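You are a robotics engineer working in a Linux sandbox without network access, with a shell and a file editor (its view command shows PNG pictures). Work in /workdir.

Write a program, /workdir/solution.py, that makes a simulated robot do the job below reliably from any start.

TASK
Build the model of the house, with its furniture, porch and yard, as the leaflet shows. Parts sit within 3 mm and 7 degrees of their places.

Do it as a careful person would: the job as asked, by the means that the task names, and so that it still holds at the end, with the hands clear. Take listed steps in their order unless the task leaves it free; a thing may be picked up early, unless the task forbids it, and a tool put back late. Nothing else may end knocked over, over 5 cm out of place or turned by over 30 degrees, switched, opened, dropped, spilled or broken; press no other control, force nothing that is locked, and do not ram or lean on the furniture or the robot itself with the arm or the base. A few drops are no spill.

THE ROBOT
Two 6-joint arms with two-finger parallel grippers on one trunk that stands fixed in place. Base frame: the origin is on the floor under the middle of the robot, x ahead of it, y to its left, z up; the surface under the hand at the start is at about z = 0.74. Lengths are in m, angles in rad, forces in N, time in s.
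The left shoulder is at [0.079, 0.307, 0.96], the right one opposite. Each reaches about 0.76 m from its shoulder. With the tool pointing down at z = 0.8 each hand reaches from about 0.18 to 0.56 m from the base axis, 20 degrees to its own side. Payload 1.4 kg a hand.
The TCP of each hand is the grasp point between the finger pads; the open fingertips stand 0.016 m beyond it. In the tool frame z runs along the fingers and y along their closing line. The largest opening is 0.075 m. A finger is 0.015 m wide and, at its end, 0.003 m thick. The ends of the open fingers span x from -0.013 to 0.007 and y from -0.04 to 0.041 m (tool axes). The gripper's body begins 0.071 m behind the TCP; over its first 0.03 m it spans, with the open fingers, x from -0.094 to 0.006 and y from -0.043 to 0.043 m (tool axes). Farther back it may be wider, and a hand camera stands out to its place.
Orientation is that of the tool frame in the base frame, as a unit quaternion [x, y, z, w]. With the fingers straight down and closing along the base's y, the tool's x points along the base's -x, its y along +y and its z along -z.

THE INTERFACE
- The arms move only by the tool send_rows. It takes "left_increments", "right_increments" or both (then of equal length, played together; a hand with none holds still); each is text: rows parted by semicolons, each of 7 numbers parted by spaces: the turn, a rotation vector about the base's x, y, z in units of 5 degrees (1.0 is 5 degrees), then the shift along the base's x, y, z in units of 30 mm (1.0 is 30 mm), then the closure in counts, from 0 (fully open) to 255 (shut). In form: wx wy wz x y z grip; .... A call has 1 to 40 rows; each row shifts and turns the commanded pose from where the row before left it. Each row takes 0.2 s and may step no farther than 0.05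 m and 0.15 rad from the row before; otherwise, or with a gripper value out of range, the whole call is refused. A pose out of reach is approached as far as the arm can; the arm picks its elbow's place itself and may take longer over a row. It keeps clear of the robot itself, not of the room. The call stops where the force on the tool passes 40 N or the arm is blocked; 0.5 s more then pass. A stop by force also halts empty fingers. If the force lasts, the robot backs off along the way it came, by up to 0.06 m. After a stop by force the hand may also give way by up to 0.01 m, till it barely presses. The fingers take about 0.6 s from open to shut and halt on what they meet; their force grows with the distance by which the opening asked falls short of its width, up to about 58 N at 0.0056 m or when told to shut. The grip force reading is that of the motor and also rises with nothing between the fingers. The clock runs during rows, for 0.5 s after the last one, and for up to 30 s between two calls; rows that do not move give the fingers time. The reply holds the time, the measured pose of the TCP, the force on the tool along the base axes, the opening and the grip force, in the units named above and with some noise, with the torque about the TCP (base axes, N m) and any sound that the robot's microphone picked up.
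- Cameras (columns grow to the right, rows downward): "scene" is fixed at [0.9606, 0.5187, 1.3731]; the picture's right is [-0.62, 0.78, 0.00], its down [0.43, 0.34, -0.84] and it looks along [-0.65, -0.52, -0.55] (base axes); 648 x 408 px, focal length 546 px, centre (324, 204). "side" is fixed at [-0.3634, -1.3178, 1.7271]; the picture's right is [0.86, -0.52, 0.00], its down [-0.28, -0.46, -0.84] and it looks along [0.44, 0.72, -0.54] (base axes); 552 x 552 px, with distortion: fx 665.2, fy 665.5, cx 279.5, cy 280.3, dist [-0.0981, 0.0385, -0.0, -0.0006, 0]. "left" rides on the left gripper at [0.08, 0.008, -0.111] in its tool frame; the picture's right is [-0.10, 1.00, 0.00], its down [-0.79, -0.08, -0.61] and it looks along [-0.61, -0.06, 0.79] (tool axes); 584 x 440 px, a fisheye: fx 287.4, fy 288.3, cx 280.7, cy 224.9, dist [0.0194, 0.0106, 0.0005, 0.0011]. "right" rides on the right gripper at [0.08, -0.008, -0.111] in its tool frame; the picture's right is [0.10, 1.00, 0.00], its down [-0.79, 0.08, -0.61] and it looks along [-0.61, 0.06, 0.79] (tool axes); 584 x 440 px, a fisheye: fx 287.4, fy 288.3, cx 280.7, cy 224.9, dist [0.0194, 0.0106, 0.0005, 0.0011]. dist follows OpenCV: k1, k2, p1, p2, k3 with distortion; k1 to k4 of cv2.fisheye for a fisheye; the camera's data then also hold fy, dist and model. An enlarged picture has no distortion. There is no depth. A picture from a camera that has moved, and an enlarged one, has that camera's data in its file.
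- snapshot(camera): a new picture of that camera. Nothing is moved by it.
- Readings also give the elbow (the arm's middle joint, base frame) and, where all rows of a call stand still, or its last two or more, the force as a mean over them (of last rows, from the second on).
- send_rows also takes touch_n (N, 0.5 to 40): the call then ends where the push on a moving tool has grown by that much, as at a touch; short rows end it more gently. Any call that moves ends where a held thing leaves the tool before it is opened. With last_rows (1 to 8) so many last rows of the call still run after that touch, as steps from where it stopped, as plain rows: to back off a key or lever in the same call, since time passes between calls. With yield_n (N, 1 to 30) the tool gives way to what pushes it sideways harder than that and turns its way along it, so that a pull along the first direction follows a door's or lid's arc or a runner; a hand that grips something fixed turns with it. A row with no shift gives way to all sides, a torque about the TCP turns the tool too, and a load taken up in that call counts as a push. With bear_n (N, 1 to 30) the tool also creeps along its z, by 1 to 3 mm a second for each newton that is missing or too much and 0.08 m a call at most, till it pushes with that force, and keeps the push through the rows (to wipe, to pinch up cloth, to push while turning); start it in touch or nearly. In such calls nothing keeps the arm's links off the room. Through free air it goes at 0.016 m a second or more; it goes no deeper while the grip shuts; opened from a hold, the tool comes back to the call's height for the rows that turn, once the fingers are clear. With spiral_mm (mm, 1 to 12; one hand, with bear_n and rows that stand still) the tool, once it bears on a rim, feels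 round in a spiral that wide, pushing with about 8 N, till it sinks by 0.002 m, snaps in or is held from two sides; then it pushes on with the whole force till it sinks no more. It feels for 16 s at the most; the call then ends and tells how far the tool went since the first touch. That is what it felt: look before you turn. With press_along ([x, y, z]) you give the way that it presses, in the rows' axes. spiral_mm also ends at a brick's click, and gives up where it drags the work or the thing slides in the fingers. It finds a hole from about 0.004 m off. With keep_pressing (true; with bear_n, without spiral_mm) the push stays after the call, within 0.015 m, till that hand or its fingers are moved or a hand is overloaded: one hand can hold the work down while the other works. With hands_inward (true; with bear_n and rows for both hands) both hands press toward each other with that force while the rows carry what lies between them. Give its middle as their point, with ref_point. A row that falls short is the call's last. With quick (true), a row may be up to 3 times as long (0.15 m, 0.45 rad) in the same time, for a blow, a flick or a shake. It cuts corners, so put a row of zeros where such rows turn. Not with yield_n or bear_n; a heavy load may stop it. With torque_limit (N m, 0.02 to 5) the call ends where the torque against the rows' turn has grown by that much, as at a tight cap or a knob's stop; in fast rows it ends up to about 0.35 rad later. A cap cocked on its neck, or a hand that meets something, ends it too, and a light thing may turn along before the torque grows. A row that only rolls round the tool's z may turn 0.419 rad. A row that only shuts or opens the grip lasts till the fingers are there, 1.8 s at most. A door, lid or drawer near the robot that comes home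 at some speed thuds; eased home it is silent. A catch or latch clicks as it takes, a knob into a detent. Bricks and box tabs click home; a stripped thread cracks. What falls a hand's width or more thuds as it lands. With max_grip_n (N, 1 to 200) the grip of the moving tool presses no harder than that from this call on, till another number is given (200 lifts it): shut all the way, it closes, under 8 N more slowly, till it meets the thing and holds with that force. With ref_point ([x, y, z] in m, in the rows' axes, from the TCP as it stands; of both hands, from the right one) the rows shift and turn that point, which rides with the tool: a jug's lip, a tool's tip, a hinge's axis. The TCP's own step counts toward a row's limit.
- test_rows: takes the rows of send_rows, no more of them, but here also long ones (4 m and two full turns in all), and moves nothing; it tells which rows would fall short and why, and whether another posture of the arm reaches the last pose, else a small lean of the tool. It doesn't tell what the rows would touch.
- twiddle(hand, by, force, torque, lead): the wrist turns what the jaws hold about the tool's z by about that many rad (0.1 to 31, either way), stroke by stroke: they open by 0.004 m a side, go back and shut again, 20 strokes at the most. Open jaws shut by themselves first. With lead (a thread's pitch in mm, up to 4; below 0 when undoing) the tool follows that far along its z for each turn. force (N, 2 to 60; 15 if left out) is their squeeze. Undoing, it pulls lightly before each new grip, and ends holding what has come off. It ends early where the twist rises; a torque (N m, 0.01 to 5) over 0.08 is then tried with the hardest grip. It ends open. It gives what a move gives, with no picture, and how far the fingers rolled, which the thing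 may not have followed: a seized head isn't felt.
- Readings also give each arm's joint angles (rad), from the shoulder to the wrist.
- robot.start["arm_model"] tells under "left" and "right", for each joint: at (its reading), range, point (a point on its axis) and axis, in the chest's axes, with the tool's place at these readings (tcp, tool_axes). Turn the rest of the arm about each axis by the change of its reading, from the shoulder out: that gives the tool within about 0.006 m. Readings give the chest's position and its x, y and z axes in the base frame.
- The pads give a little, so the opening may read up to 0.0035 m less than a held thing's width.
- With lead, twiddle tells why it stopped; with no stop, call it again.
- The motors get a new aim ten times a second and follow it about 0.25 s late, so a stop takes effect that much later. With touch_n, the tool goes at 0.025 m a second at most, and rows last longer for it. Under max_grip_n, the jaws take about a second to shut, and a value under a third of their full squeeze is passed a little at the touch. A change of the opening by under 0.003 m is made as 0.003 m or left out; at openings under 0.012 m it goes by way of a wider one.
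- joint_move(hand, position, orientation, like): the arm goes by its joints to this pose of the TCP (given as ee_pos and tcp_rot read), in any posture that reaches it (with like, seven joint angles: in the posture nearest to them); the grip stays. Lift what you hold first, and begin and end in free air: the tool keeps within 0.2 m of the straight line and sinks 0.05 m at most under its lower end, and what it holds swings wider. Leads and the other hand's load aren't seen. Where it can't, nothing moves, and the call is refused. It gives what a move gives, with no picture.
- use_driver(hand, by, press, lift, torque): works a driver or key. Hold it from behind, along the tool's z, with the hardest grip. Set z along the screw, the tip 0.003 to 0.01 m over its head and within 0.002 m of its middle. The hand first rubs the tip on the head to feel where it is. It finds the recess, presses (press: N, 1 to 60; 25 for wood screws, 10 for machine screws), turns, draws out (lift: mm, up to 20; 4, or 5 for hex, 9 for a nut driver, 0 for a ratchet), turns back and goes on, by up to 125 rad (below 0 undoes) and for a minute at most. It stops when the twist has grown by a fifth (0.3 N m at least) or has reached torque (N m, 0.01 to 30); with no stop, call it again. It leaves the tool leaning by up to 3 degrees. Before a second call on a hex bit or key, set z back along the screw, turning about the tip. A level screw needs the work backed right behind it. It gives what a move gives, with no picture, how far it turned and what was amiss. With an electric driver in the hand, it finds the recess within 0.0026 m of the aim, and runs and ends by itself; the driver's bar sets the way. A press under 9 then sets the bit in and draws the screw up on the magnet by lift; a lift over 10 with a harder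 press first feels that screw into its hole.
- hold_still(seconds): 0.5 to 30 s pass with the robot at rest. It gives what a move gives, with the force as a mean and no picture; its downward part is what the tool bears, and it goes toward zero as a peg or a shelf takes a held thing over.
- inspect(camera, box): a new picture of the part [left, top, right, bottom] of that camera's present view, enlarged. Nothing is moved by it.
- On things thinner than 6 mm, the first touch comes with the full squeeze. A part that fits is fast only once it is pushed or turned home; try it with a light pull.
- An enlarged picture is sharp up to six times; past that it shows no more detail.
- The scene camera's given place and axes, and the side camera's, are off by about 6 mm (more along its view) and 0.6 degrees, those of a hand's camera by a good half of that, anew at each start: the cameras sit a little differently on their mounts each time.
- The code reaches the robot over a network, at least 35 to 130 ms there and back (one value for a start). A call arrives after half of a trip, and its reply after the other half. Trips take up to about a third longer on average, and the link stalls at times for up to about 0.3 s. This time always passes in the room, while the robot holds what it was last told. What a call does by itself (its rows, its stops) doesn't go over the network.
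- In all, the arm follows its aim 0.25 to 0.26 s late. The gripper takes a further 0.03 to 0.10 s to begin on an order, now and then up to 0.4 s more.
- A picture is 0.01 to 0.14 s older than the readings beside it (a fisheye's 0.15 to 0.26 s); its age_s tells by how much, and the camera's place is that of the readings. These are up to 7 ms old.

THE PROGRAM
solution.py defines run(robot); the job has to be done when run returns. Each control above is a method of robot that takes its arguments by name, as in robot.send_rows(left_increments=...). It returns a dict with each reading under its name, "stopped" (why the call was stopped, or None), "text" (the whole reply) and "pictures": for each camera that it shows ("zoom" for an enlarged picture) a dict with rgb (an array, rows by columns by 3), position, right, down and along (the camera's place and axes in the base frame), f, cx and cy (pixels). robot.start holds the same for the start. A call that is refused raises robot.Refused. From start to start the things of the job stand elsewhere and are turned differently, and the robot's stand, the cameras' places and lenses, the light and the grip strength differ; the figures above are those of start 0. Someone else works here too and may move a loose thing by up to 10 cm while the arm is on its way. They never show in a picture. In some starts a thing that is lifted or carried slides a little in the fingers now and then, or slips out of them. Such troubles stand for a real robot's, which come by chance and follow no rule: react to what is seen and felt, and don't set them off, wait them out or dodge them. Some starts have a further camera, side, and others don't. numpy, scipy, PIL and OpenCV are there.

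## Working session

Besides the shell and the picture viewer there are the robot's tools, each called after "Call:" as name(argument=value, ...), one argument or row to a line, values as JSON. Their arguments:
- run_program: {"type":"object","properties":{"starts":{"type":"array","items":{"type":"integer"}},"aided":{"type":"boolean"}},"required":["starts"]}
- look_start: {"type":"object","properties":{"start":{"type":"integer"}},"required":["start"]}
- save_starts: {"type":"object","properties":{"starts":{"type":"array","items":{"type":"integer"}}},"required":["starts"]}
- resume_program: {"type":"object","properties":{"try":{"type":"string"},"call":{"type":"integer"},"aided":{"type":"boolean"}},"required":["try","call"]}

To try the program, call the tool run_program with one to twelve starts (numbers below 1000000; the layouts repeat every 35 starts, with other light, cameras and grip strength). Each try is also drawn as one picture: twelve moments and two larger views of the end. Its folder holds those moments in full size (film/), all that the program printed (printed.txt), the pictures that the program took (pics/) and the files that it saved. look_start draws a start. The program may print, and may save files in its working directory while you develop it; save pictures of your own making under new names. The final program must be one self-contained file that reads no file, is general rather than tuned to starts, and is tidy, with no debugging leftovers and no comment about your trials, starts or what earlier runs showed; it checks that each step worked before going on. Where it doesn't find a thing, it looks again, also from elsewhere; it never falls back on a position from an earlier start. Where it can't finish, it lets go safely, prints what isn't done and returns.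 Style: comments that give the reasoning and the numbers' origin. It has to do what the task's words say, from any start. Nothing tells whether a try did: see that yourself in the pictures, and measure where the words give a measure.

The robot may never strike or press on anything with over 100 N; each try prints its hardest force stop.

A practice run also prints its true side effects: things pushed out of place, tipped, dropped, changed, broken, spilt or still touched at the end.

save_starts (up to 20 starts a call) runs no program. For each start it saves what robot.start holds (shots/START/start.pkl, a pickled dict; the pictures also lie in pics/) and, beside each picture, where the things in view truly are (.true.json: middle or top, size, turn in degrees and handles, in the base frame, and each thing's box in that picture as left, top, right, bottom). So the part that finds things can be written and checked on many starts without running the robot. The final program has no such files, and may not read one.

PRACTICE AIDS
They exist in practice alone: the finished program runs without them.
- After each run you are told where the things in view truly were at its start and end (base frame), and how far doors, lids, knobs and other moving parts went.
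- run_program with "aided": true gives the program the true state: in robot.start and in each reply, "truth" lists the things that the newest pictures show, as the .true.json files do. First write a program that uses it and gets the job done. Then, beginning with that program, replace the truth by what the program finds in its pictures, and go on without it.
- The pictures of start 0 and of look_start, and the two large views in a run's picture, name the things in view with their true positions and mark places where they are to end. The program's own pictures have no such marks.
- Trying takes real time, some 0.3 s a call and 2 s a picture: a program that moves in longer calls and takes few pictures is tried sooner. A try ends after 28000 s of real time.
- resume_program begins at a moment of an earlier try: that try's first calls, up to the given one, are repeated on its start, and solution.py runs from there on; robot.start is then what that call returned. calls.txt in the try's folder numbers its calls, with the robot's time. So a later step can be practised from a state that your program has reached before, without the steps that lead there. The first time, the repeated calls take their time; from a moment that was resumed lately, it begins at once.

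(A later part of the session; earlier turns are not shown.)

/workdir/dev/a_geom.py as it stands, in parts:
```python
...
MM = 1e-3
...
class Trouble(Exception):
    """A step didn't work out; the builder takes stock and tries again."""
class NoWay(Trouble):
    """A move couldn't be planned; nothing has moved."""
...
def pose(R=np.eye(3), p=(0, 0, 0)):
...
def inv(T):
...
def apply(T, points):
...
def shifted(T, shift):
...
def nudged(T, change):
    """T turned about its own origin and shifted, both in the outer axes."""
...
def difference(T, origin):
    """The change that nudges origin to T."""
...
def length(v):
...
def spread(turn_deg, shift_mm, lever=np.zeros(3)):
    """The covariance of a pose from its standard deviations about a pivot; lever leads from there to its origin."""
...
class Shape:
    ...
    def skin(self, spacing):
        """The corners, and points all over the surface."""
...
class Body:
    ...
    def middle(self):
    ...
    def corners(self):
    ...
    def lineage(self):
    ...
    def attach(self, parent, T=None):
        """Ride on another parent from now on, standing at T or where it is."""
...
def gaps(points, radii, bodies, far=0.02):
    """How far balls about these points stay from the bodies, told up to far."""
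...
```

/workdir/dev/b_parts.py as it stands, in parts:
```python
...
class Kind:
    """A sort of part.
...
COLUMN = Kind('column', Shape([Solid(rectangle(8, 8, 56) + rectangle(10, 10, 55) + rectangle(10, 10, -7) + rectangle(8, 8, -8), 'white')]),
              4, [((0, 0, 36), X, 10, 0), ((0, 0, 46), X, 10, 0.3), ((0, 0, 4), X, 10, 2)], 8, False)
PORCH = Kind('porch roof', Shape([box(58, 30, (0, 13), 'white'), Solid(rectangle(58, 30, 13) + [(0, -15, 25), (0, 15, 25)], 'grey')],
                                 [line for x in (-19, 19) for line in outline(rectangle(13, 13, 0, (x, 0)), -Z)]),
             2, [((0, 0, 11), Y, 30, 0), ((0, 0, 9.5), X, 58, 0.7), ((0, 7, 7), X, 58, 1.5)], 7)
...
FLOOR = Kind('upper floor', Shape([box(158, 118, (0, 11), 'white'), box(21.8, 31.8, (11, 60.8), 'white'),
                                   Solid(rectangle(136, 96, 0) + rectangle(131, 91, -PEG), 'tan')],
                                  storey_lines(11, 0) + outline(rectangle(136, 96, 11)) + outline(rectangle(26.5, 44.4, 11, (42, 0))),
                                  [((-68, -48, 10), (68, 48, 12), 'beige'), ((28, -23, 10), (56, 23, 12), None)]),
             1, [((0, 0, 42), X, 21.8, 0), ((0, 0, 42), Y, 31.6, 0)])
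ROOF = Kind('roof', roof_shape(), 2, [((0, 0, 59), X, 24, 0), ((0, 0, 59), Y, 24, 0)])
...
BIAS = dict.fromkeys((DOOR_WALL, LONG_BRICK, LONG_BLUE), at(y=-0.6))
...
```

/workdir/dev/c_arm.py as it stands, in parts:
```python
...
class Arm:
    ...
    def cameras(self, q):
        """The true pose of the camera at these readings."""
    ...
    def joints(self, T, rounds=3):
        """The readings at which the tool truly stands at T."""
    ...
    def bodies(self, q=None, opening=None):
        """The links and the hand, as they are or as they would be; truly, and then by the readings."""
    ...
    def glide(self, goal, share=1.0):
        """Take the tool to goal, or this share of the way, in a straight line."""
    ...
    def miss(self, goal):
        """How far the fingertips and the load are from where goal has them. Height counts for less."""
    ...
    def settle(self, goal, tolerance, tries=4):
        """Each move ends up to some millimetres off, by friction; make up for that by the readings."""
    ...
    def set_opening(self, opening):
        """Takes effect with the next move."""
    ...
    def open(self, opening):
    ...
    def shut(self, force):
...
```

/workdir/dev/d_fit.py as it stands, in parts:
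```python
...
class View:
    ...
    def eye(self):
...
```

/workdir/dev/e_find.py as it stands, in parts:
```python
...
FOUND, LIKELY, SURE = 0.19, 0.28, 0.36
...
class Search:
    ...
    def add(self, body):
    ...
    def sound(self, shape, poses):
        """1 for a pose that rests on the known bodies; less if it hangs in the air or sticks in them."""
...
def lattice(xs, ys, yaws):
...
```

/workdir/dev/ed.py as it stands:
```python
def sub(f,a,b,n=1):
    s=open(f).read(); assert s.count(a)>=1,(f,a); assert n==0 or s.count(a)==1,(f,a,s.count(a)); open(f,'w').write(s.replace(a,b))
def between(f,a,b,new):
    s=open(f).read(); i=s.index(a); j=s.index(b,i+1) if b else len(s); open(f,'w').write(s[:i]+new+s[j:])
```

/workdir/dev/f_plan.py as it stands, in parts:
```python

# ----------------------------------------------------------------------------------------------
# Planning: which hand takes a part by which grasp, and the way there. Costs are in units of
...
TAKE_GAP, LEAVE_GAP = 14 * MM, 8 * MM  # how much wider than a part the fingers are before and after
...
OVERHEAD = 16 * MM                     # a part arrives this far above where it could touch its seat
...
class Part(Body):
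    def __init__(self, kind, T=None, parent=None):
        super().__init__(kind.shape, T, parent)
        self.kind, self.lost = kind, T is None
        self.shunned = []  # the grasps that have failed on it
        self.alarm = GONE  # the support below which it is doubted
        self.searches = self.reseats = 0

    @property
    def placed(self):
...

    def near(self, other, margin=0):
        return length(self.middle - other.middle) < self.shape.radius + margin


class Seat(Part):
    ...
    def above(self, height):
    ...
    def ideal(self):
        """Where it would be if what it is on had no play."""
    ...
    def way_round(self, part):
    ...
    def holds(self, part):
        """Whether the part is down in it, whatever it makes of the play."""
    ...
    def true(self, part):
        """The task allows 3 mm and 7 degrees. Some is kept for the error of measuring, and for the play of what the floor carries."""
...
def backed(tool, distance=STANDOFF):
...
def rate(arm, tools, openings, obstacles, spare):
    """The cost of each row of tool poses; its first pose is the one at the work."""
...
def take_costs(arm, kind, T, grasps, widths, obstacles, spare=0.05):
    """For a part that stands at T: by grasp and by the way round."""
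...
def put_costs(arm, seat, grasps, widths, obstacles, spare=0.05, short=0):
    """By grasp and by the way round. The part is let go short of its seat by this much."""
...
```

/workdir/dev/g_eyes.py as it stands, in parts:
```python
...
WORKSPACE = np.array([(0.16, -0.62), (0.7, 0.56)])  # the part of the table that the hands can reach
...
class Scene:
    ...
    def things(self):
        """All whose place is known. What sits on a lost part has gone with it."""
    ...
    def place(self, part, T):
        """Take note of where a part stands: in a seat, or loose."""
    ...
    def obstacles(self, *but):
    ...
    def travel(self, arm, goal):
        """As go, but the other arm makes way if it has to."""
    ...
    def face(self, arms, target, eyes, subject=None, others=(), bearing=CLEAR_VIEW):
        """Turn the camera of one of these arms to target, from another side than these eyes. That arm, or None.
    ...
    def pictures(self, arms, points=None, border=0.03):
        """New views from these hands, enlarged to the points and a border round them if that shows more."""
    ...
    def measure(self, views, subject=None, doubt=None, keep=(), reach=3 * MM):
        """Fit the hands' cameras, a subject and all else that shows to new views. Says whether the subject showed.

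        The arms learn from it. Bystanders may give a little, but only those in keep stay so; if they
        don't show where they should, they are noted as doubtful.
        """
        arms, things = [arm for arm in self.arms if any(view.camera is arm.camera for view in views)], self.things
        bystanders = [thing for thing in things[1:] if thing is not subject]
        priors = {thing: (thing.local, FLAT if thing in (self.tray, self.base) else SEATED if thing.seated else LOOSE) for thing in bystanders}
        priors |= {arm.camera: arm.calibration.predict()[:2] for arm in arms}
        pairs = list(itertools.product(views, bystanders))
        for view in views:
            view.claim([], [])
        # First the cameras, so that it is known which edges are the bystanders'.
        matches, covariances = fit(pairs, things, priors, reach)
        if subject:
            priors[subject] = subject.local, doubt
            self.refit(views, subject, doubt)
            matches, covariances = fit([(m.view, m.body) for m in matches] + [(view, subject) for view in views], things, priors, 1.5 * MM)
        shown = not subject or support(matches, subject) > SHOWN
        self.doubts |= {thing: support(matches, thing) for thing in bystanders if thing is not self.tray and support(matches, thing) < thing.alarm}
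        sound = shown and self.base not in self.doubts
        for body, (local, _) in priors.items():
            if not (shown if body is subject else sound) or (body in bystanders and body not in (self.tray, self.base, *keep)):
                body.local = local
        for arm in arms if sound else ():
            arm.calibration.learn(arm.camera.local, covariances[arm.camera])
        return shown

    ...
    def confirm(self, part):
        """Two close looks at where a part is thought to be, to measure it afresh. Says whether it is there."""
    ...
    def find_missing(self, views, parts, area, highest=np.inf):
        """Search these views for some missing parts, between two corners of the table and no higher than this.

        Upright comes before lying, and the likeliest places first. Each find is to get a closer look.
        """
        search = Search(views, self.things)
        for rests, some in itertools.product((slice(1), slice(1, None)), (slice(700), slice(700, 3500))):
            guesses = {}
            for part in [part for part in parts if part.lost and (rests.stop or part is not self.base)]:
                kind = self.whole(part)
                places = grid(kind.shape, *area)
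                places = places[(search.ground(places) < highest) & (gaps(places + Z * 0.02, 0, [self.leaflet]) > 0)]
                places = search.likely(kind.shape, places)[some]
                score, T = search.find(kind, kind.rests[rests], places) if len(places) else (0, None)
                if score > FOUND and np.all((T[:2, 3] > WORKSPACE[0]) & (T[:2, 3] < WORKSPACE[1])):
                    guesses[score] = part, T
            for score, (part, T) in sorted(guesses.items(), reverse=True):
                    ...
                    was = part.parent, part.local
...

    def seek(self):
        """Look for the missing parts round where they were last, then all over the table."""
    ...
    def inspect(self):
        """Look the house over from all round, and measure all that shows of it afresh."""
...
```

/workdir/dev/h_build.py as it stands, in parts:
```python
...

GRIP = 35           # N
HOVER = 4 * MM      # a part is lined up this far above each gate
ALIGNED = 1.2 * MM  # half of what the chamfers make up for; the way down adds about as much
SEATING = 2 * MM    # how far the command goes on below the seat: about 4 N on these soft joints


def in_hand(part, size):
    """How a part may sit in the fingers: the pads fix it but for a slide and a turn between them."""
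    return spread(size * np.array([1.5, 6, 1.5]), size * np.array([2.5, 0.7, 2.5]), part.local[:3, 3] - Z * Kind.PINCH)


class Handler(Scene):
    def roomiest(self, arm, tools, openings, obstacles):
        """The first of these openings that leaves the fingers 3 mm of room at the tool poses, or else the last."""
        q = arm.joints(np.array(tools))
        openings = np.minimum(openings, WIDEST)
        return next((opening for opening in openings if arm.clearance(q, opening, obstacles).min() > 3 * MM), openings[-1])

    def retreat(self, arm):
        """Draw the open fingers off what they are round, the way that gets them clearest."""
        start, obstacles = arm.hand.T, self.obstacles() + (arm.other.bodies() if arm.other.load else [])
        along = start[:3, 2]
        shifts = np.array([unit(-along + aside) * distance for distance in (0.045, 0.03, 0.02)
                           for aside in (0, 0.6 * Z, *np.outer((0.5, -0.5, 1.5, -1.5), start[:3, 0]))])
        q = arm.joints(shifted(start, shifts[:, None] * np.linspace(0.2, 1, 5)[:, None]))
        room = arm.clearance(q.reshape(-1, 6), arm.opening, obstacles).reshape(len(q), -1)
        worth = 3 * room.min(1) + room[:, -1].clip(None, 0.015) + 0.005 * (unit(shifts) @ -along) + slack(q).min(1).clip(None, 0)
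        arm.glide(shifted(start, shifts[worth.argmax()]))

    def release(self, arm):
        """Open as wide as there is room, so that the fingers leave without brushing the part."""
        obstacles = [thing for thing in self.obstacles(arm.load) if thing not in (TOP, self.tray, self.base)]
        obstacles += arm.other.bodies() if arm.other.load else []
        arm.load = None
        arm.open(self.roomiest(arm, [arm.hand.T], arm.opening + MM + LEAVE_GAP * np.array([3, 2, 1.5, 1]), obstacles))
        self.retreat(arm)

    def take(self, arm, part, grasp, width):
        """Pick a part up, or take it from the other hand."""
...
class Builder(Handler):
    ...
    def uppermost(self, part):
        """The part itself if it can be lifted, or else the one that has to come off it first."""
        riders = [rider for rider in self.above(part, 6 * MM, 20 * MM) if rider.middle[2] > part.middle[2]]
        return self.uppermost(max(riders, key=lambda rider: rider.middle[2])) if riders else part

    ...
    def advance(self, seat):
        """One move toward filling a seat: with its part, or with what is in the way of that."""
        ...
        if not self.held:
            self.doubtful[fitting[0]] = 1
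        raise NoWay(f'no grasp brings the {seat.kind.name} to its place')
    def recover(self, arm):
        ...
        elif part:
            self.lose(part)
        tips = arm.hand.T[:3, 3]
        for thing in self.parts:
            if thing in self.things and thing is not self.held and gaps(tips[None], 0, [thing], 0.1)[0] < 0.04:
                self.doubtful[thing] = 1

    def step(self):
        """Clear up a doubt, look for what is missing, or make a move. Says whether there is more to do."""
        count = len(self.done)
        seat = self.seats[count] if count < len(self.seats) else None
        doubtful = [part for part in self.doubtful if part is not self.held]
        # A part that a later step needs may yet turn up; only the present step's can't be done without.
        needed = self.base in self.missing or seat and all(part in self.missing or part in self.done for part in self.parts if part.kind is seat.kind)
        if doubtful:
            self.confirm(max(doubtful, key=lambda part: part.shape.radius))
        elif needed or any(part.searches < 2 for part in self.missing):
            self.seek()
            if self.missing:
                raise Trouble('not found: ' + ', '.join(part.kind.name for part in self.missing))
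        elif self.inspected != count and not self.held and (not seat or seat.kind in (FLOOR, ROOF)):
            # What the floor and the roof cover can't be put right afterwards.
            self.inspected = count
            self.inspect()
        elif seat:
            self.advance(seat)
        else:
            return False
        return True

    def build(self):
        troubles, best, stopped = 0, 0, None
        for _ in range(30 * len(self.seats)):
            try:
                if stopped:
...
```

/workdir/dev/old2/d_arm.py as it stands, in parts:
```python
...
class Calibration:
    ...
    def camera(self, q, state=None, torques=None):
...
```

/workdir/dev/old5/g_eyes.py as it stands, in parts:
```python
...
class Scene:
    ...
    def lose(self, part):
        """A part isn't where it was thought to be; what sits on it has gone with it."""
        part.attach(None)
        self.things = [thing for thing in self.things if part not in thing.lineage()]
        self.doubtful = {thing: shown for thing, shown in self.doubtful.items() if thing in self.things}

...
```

```bash
cd /workdir/dev; python3 - <<'E'
from ed import *
f='g_eyes.py'
sub(f,"        bystanders = [thing for thing in things[1:] if thing is not subject]\n","        bystanders = [thing for thing in things[1:] if thing is not subject and self.doubts.keys().isdisjoint(thing.lineage())]\n")
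sub(f,"sound = shown and self.base not in self.doubts","sound = shown and not (self.base in bystanders and self.base in self.doubts)")
between(f,"                if score > FOUND and np.all((T[:2, 3]","    def seek(self)",'''                if score < FOUND or np.any((T[:2, 3] < WORKSPACE[0]) | (T[:2, 3] > WORKSPACE[1])):
                    continue
                if score > SURE and not part.placed:
                    self.place(part, T)
                    self.doubts[part] = 1
                    search.add(part)
                else:
                    guesses[score] = part, T
            for _, (part, T) in sorted(guesses.items(), reverse=True):
                was = part.parent, part.local
                part.attach(None, T)
                if search.sound(part.shape, T[None])[0] > 0.5 and self.confirm(part):
                    for rider in self.riders(part):
                        search.add(rider)
                else:
                    part.parent, part.local = was

''')
f='h_build.py'
between(f,"GRIP = 35","class Handler",'''GRIP = 35           # N
HOVER = 4 * MM      # a part is lined up this far above each gate
PECK = 5.5 * MM     # and then lowered this far past it; on the rim, these soft joints make about 4 N of that
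ALIGNED = 1.1 * MM  # the holes leave 1.25 mm a side
CENTRED = 0.7 * MM  # about one small move in three ends this near its aim


def in_hand(part):
    """How a part may sit in the fingers: the pads fix it but for a slide and a turn between them."""
    return spread((0.8, 6, 0.8), (2.5, 0.5, 3), part.local[:3, 3] - Z * Kind.PINCH)


class Placing:
    """An arm, the part that it holds, and the seat and way round that this is to go into."""

    def __init__(self, arm, seat, turn):
        self.arm, self.part, self.seat, self.turn = arm, arm.load, seat, turn
        self.watchers, self.shift = [arm], np.eye(4)

    def tool(self, height):
        """The tool's pose that has the part this high over its seat."""
        return self.seat.above(height) @ self.shift @ self.turn @ inv(self.part.local)

    def errors(self):
        return self.part.corners - apply(self.seat.T @ self.shift @ self.turn, self.part.shape.corners)

    @property
    def height(self):
        return self.errors()[:, 2].max()

    @property
    def aside(self):
        return np.sqrt(np.mean(length(self.errors()[:, :2]) ** 2))


''')
between(f,"    def take(self, arm, part, grasp, width):","# ------",'''    def grasp(self, arm, part, grasp, width):
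        """Shut the fingers on a part, wherever it stands, or in the other hand."""
        giver, planned = arm.other if arm.other.load is part else None, part.T
        arm.set_opening(width + TAKE_GAP)
        self.travel(arm, arm.joints(backed(planned @ grasp)))
        # It may have been moved while the arm was on its way. One view tells its height and lean
        # poorly, so those are held to what is known.
        doubt = in_hand(part) if giver else spread((0.5, 0.5, 2), (2, 2, 0.4), planned[:3, 3] - part.middle)
        if not self.measure(self.pictures(self.arms if giver else [arm], part.corners, 0.05), part, doubt, reach=4 * MM):
            part.shunned.append(grasp)
            self.doubts |= {} if giver else {part: 1}
            raise Trouble(f'the {part.kind.name} does not show before the {arm.name} hand')
        if not giver and any(thing.near(part, 0.05) for thing in self.doubtful):
            raise Trouble(f'things are not as they were round the {part.kind.name}')
        goal = part.T @ grasp
        if np.isinf(rate(arm, goal[None, None], width + TAKE_GAP, self.obstacles(part), -0.04)):
            raise NoWay(f'the {part.kind.name} needs another grasp')
        arm.settle(backed(goal), 3 * MM, 1)
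        arm.glide(backed(goal, 2 * MM))
        arm.settle(goal, 1.1 * MM)
        arm.shut(GRIP)
        # The pads give, so the opening reads a little short.
        if not -3.5 * MM < arm.opening - width < 2 * MM:
            part.shunned.append(grasp)
            self.doubts |= {} if giver else {part: 1}
            arm.open(max(width + TAKE_GAP, arm.opening + LEAVE_GAP))
            self.retreat(arm)
            raise Trouble(f'the fingers missed the {part.kind.name}')
        arm.load, part.squared = part, inv(grasp)
        part.attach(arm.hand)
        part.square()

    def take(self, arm, part, grasp, width):
        """Pick a part up, or take it from the other hand."""
        self.grasp(arm, part, grasp, width)
        if arm.other.load is part:
            self.release(arm.other)
        else:
            arm.glide(shifted(arm.hand.T, Z * (part.kind.depth + 12 * MM)))

    def attend(self, placing, heights):
        """Bring the other hand's camera to bear on the seat, out of the way of the arm at these heights."""
        arm, seat = placing.arm, placing.seat
        swept = [body for h in heights for body in arm.bodies(arm.joints(placing.tool(h)), arm.opening + LEAVE_GAP)]
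        if self.face([arm.other], seat.middle, [arm.camera.T], seat, swept):
            placing.watchers.append(arm.other)

    def watch(self, placing):
        """Measure the held part against its seat."""
        part, seat = placing.part, placing.seat
        views = self.pictures(placing.watchers, np.vstack([part.corners, seat.corners[seat.shape.corners[:, 2] <= 0]]))
        part.square()
        if not self.measure(views, part, in_hand(part), [seat.parent]):
            raise Trouble(f'the {part.kind.name} does not show in the {placing.arm.name} hand')
        if not self.doubts.keys().isdisjoint(seat.lineage()):
            raise Trouble(f'the place of the {part.kind.name} has moved')

    def way_in(self, seat, part, gate):
        """The shift that leaves a part the most room at a gate that other parts make, where those have play."""
        neighbours = [thing for thing in self.things if thing.parent is seat.parent and thing is not part]
        if seat.kind is PORCH:
            tops = [apply(inv(seat.T) @ thing.T, Z * COLUMN.shape.high[2]) for thing in neighbours if thing.kind is COLUMN]
            return pose(p=np.mean(tops, 0) * (1, 1, 0))
        shifts = lattice(np.linspace(-1.2, 1.2, 13), np.linspace(-1.2, 1.2, 13), 0)
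        low = part.shape.corners[part.shape.corners[:, 2] <= 0]
        room = gaps(apply(seat.above(gate - 5 * MM) @ shifts, part.shape.skin(4 * MM)), 0, neighbours).min(1)
        return shifts[(room - 0.1 * length(shifts[:, :3, 3])).argmax()]

    def thread(self, placing, gate):
        """Get the part through a gate. Each move ends about a millimetre off, so it may take some tries."""
        arm, inside = placing.arm, gate - PECK / 2
        for _ in range(8):
            self.watch(placing)
            if placing.height < inside:
                return
            far = arm.miss(placing.tool(gate + HOVER)) > 4 * ALIGNED
            arm.settle(placing.tool(gate + HOVER), ALIGNED, 5)
            if not far:
                arm.glide(placing.tool(gate - PECK))
                if placing.height > inside:
                    arm.glide(placing.tool(gate + HOVER))
        raise Trouble(f'the {placing.part.kind.name} did not go in')

    def set_down(self, placing):
        """Centre the part just over its seat, let go, and see how it sits."""
        arm, part, seat = placing.arm, placing.part, placing.seat
        if seat in self.seats:
            # Half of the play of what it is on is made up for.
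            placing.shift = pose(p=apply(inv(seat.T), seat.ideal[:3, 3]) * (0.5, 0.5, 0)) @ BIAS.get(seat.kind, np.eye(4))
        for tries in range(9):
            if placing.height < seat.kind.drop and (placing.aside < CENTRED or tries > 5 or seat not in self.seats):
                break
            arm.glide(placing.tool(0.5 * MM - 0.2 * MM * tries), 0.8 if tries else 1)
        if placing.height > seat.kind.drop + MM:
            raise Trouble(f'the {seat.kind.name} does not go down')
        self.place(part, part.T)
        self.release(arm)
        shown = self.measure(self.pictures(placing.watchers, part.corners), part, spread(2, 1.2), [seat.parent])
        self.place(part, part.T)
        if not shown or not seat.holds(part):
            self.doubts[part] = 1

    def put(self, arm, seat, turn):
        """Bring the held part to a seat and into it, watched by both hands' cameras."""
        placing, part, kind = Placing(arm, seat, turn), arm.load, seat.kind
        # The house may be moved while the arm is on its way, so the part comes in above all of it if it can.
        near = seat.gates[0] + OVERHEAD
        skyline = max(thing.corners[:, 2].max() for thing in self.things if seat.lineage()[-1] in thing.lineage())
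        tops = np.linspace(max(near, skyline - seat.T[2, 3] + kind.depth + 10 * MM), near, 5)
        costs = rate(arm, np.array([[placing.tool(top)] for top in tops]), arm.opening, self.obstacles(part), 0.05)
        top = tops[np.r_[np.isfinite(costs[:-1]), True].argmax()]
        self.travel(arm, arm.joints(placing.tool(top)))
        self.attend(placing, (top, near, 0))
        self.watch(placing)
        if any(thing.near(seat, 0.05) for thing in self.doubtful):
            raise Trouble(f'things are not as they were round the place of the {kind.name}')
        if np.isinf(put_costs(arm, seat, (turn @ inv(part.local))[None], np.array([arm.opening + MM]),
                              self.obstacles(part), -0.04, kind.drop)[0, 0]):
            raise NoWay(f'the {kind.name} sits askew in the fingers')
        arm.settle(placing.tool(top), 3 * MM, 1)
        try:
            for number, gate in enumerate(seat.gates):
                placing.shift = self.way_in(seat, part, gate)
                # Between close neighbours the way down is made in short steps, each put right.
                for height in np.linspace(placing.height, gate + HOVER, 4 if number else 2)[1:]:
                    arm.glide(placing.tool(height))
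                    arm.settle(placing.tool(height), 1.5 * ALIGNED, 1)
                    if placing.height > height + 6 * MM:
                        raise Trouble(f'the {kind.name} is caught on its way down')
                if gate:
                    self.thread(placing, gate)
                else:
                    self.watch(placing)
            self.set_down(placing)
        except Trouble as trouble:
            if arm.load and not isinstance(trouble, Stopped):
                arm.glide(shifted(arm.hand.T, Z * max(near - placing.height, 5 * MM)))
            raise

    def reseat(self, seat, part):
        """Move a part within the play of its seat, without lifting it."""
        part.reseats += 1
        grasps, widths, costs = part.kind.grasps
        costs = np.array([take_costs(arm, part.kind, part.T, grasps, widths, self.obstacles(part)) + costs[:, None] for arm in self.arms])
        if np.isfinite(costs.min()):
            a, i, k = np.unravel_index(costs.argmin(), costs.shape)
            arm, turn = self.arms[a], seat.way_round(part)
            self.grasp(arm, part, part.kind.turns[k] @ grasps[i], widths[i])
            placing = Placing(arm, seat, turn)
            try:
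                self.attend(placing, (0,))
                self.watch(placing)
                self.set_down(placing)
            finally:
                if arm.load:
                    self.place(part, part.T)
                    self.release(arm)


''')
sub(f,'''        riders = [rider for rider in self.above(part, 6 * MM, 20 * MM) if rider.middle[2] > part.middle[2]]
        return self.uppermost(max(riders, key=lambda rider: rider.middle[2])) if riders else part''','''        def foot(body):
            return body.corners[:, 2].min()

        riders = [rider for rider in self.above(part, 6 * MM, 20 * MM) + self.riders(part) if foot(rider) > foot(part)]
        return self.uppermost(max(riders, key=foot)) if riders else part''')
sub(f,"self.doubtful[fitting[0]] = 1","self.doubts[fitting[0]] = 1")
sub(f,"            self.lose(part)\n","            part.attach(None)\n            part.lost = True\n")
sub(f,"self.doubtful[thing] = 1","self.doubts[thing] = 1")
between(f,"    def step(self):","    def build(self):",'''    def step(self):
        """Clear up a doubt, look for what is missing, or make a move. Says whether there is more to do."""
        done = self.done
        seat = self.seats[len(done)] if len(done) < len(self.seats) else None
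        doubtful = [part for part in self.doubtful if part is not self.held]
        # A part that a later step needs may yet turn up; only the present step's can't be done without.
        needed = self.base.lost or seat and all(part not in self.things or part in done for part in self.parts if part.kind is seat.kind)
        untrue = [(place, part) for place, part in zip(self.seats, done) if part.reseats < 3 and not place.true(part)]
        if doubtful:
            self.confirm(max(doubtful, key=lambda part: part.shape.radius))
        elif needed or any(part.searches < 2 for part in self.missing):
            self.seek()
            if self.missing:
                raise Trouble('not found: ' + ', '.join(part.kind.name for part in self.missing))
        elif untrue and not self.held:
            self.reseat(*untrue[0])
        elif self.inspected != len(done) and not self.held and (not seat or seat.kind in (FLOOR, ROOF)):
            # What the floor and the roof cover can't be put right afterwards.
            self.inspected = len(done)
            self.inspect()
        elif seat:
            self.advance(seat)
        else:
            return False
        return True

''')
sub('f_plan.py',"        self.searches = self.reseats = 0\n","        self.searches = self.reseats = 0\n        self.squared = None  # in a hand: how it was meant to sit in the fingers\n")
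sub('f_plan.py',"    def near(self, other, margin=0):",'''    def square(self):
        """The pads draw a held part between them and square it up; it can only slide and turn along them."""
        self.local = nudged(self.squared, difference(self.local, self.squared) * (0, 1, 0, 1, 0, 1))

    def near(self, other, margin=0):''')
E
```

```text
(no output)
```

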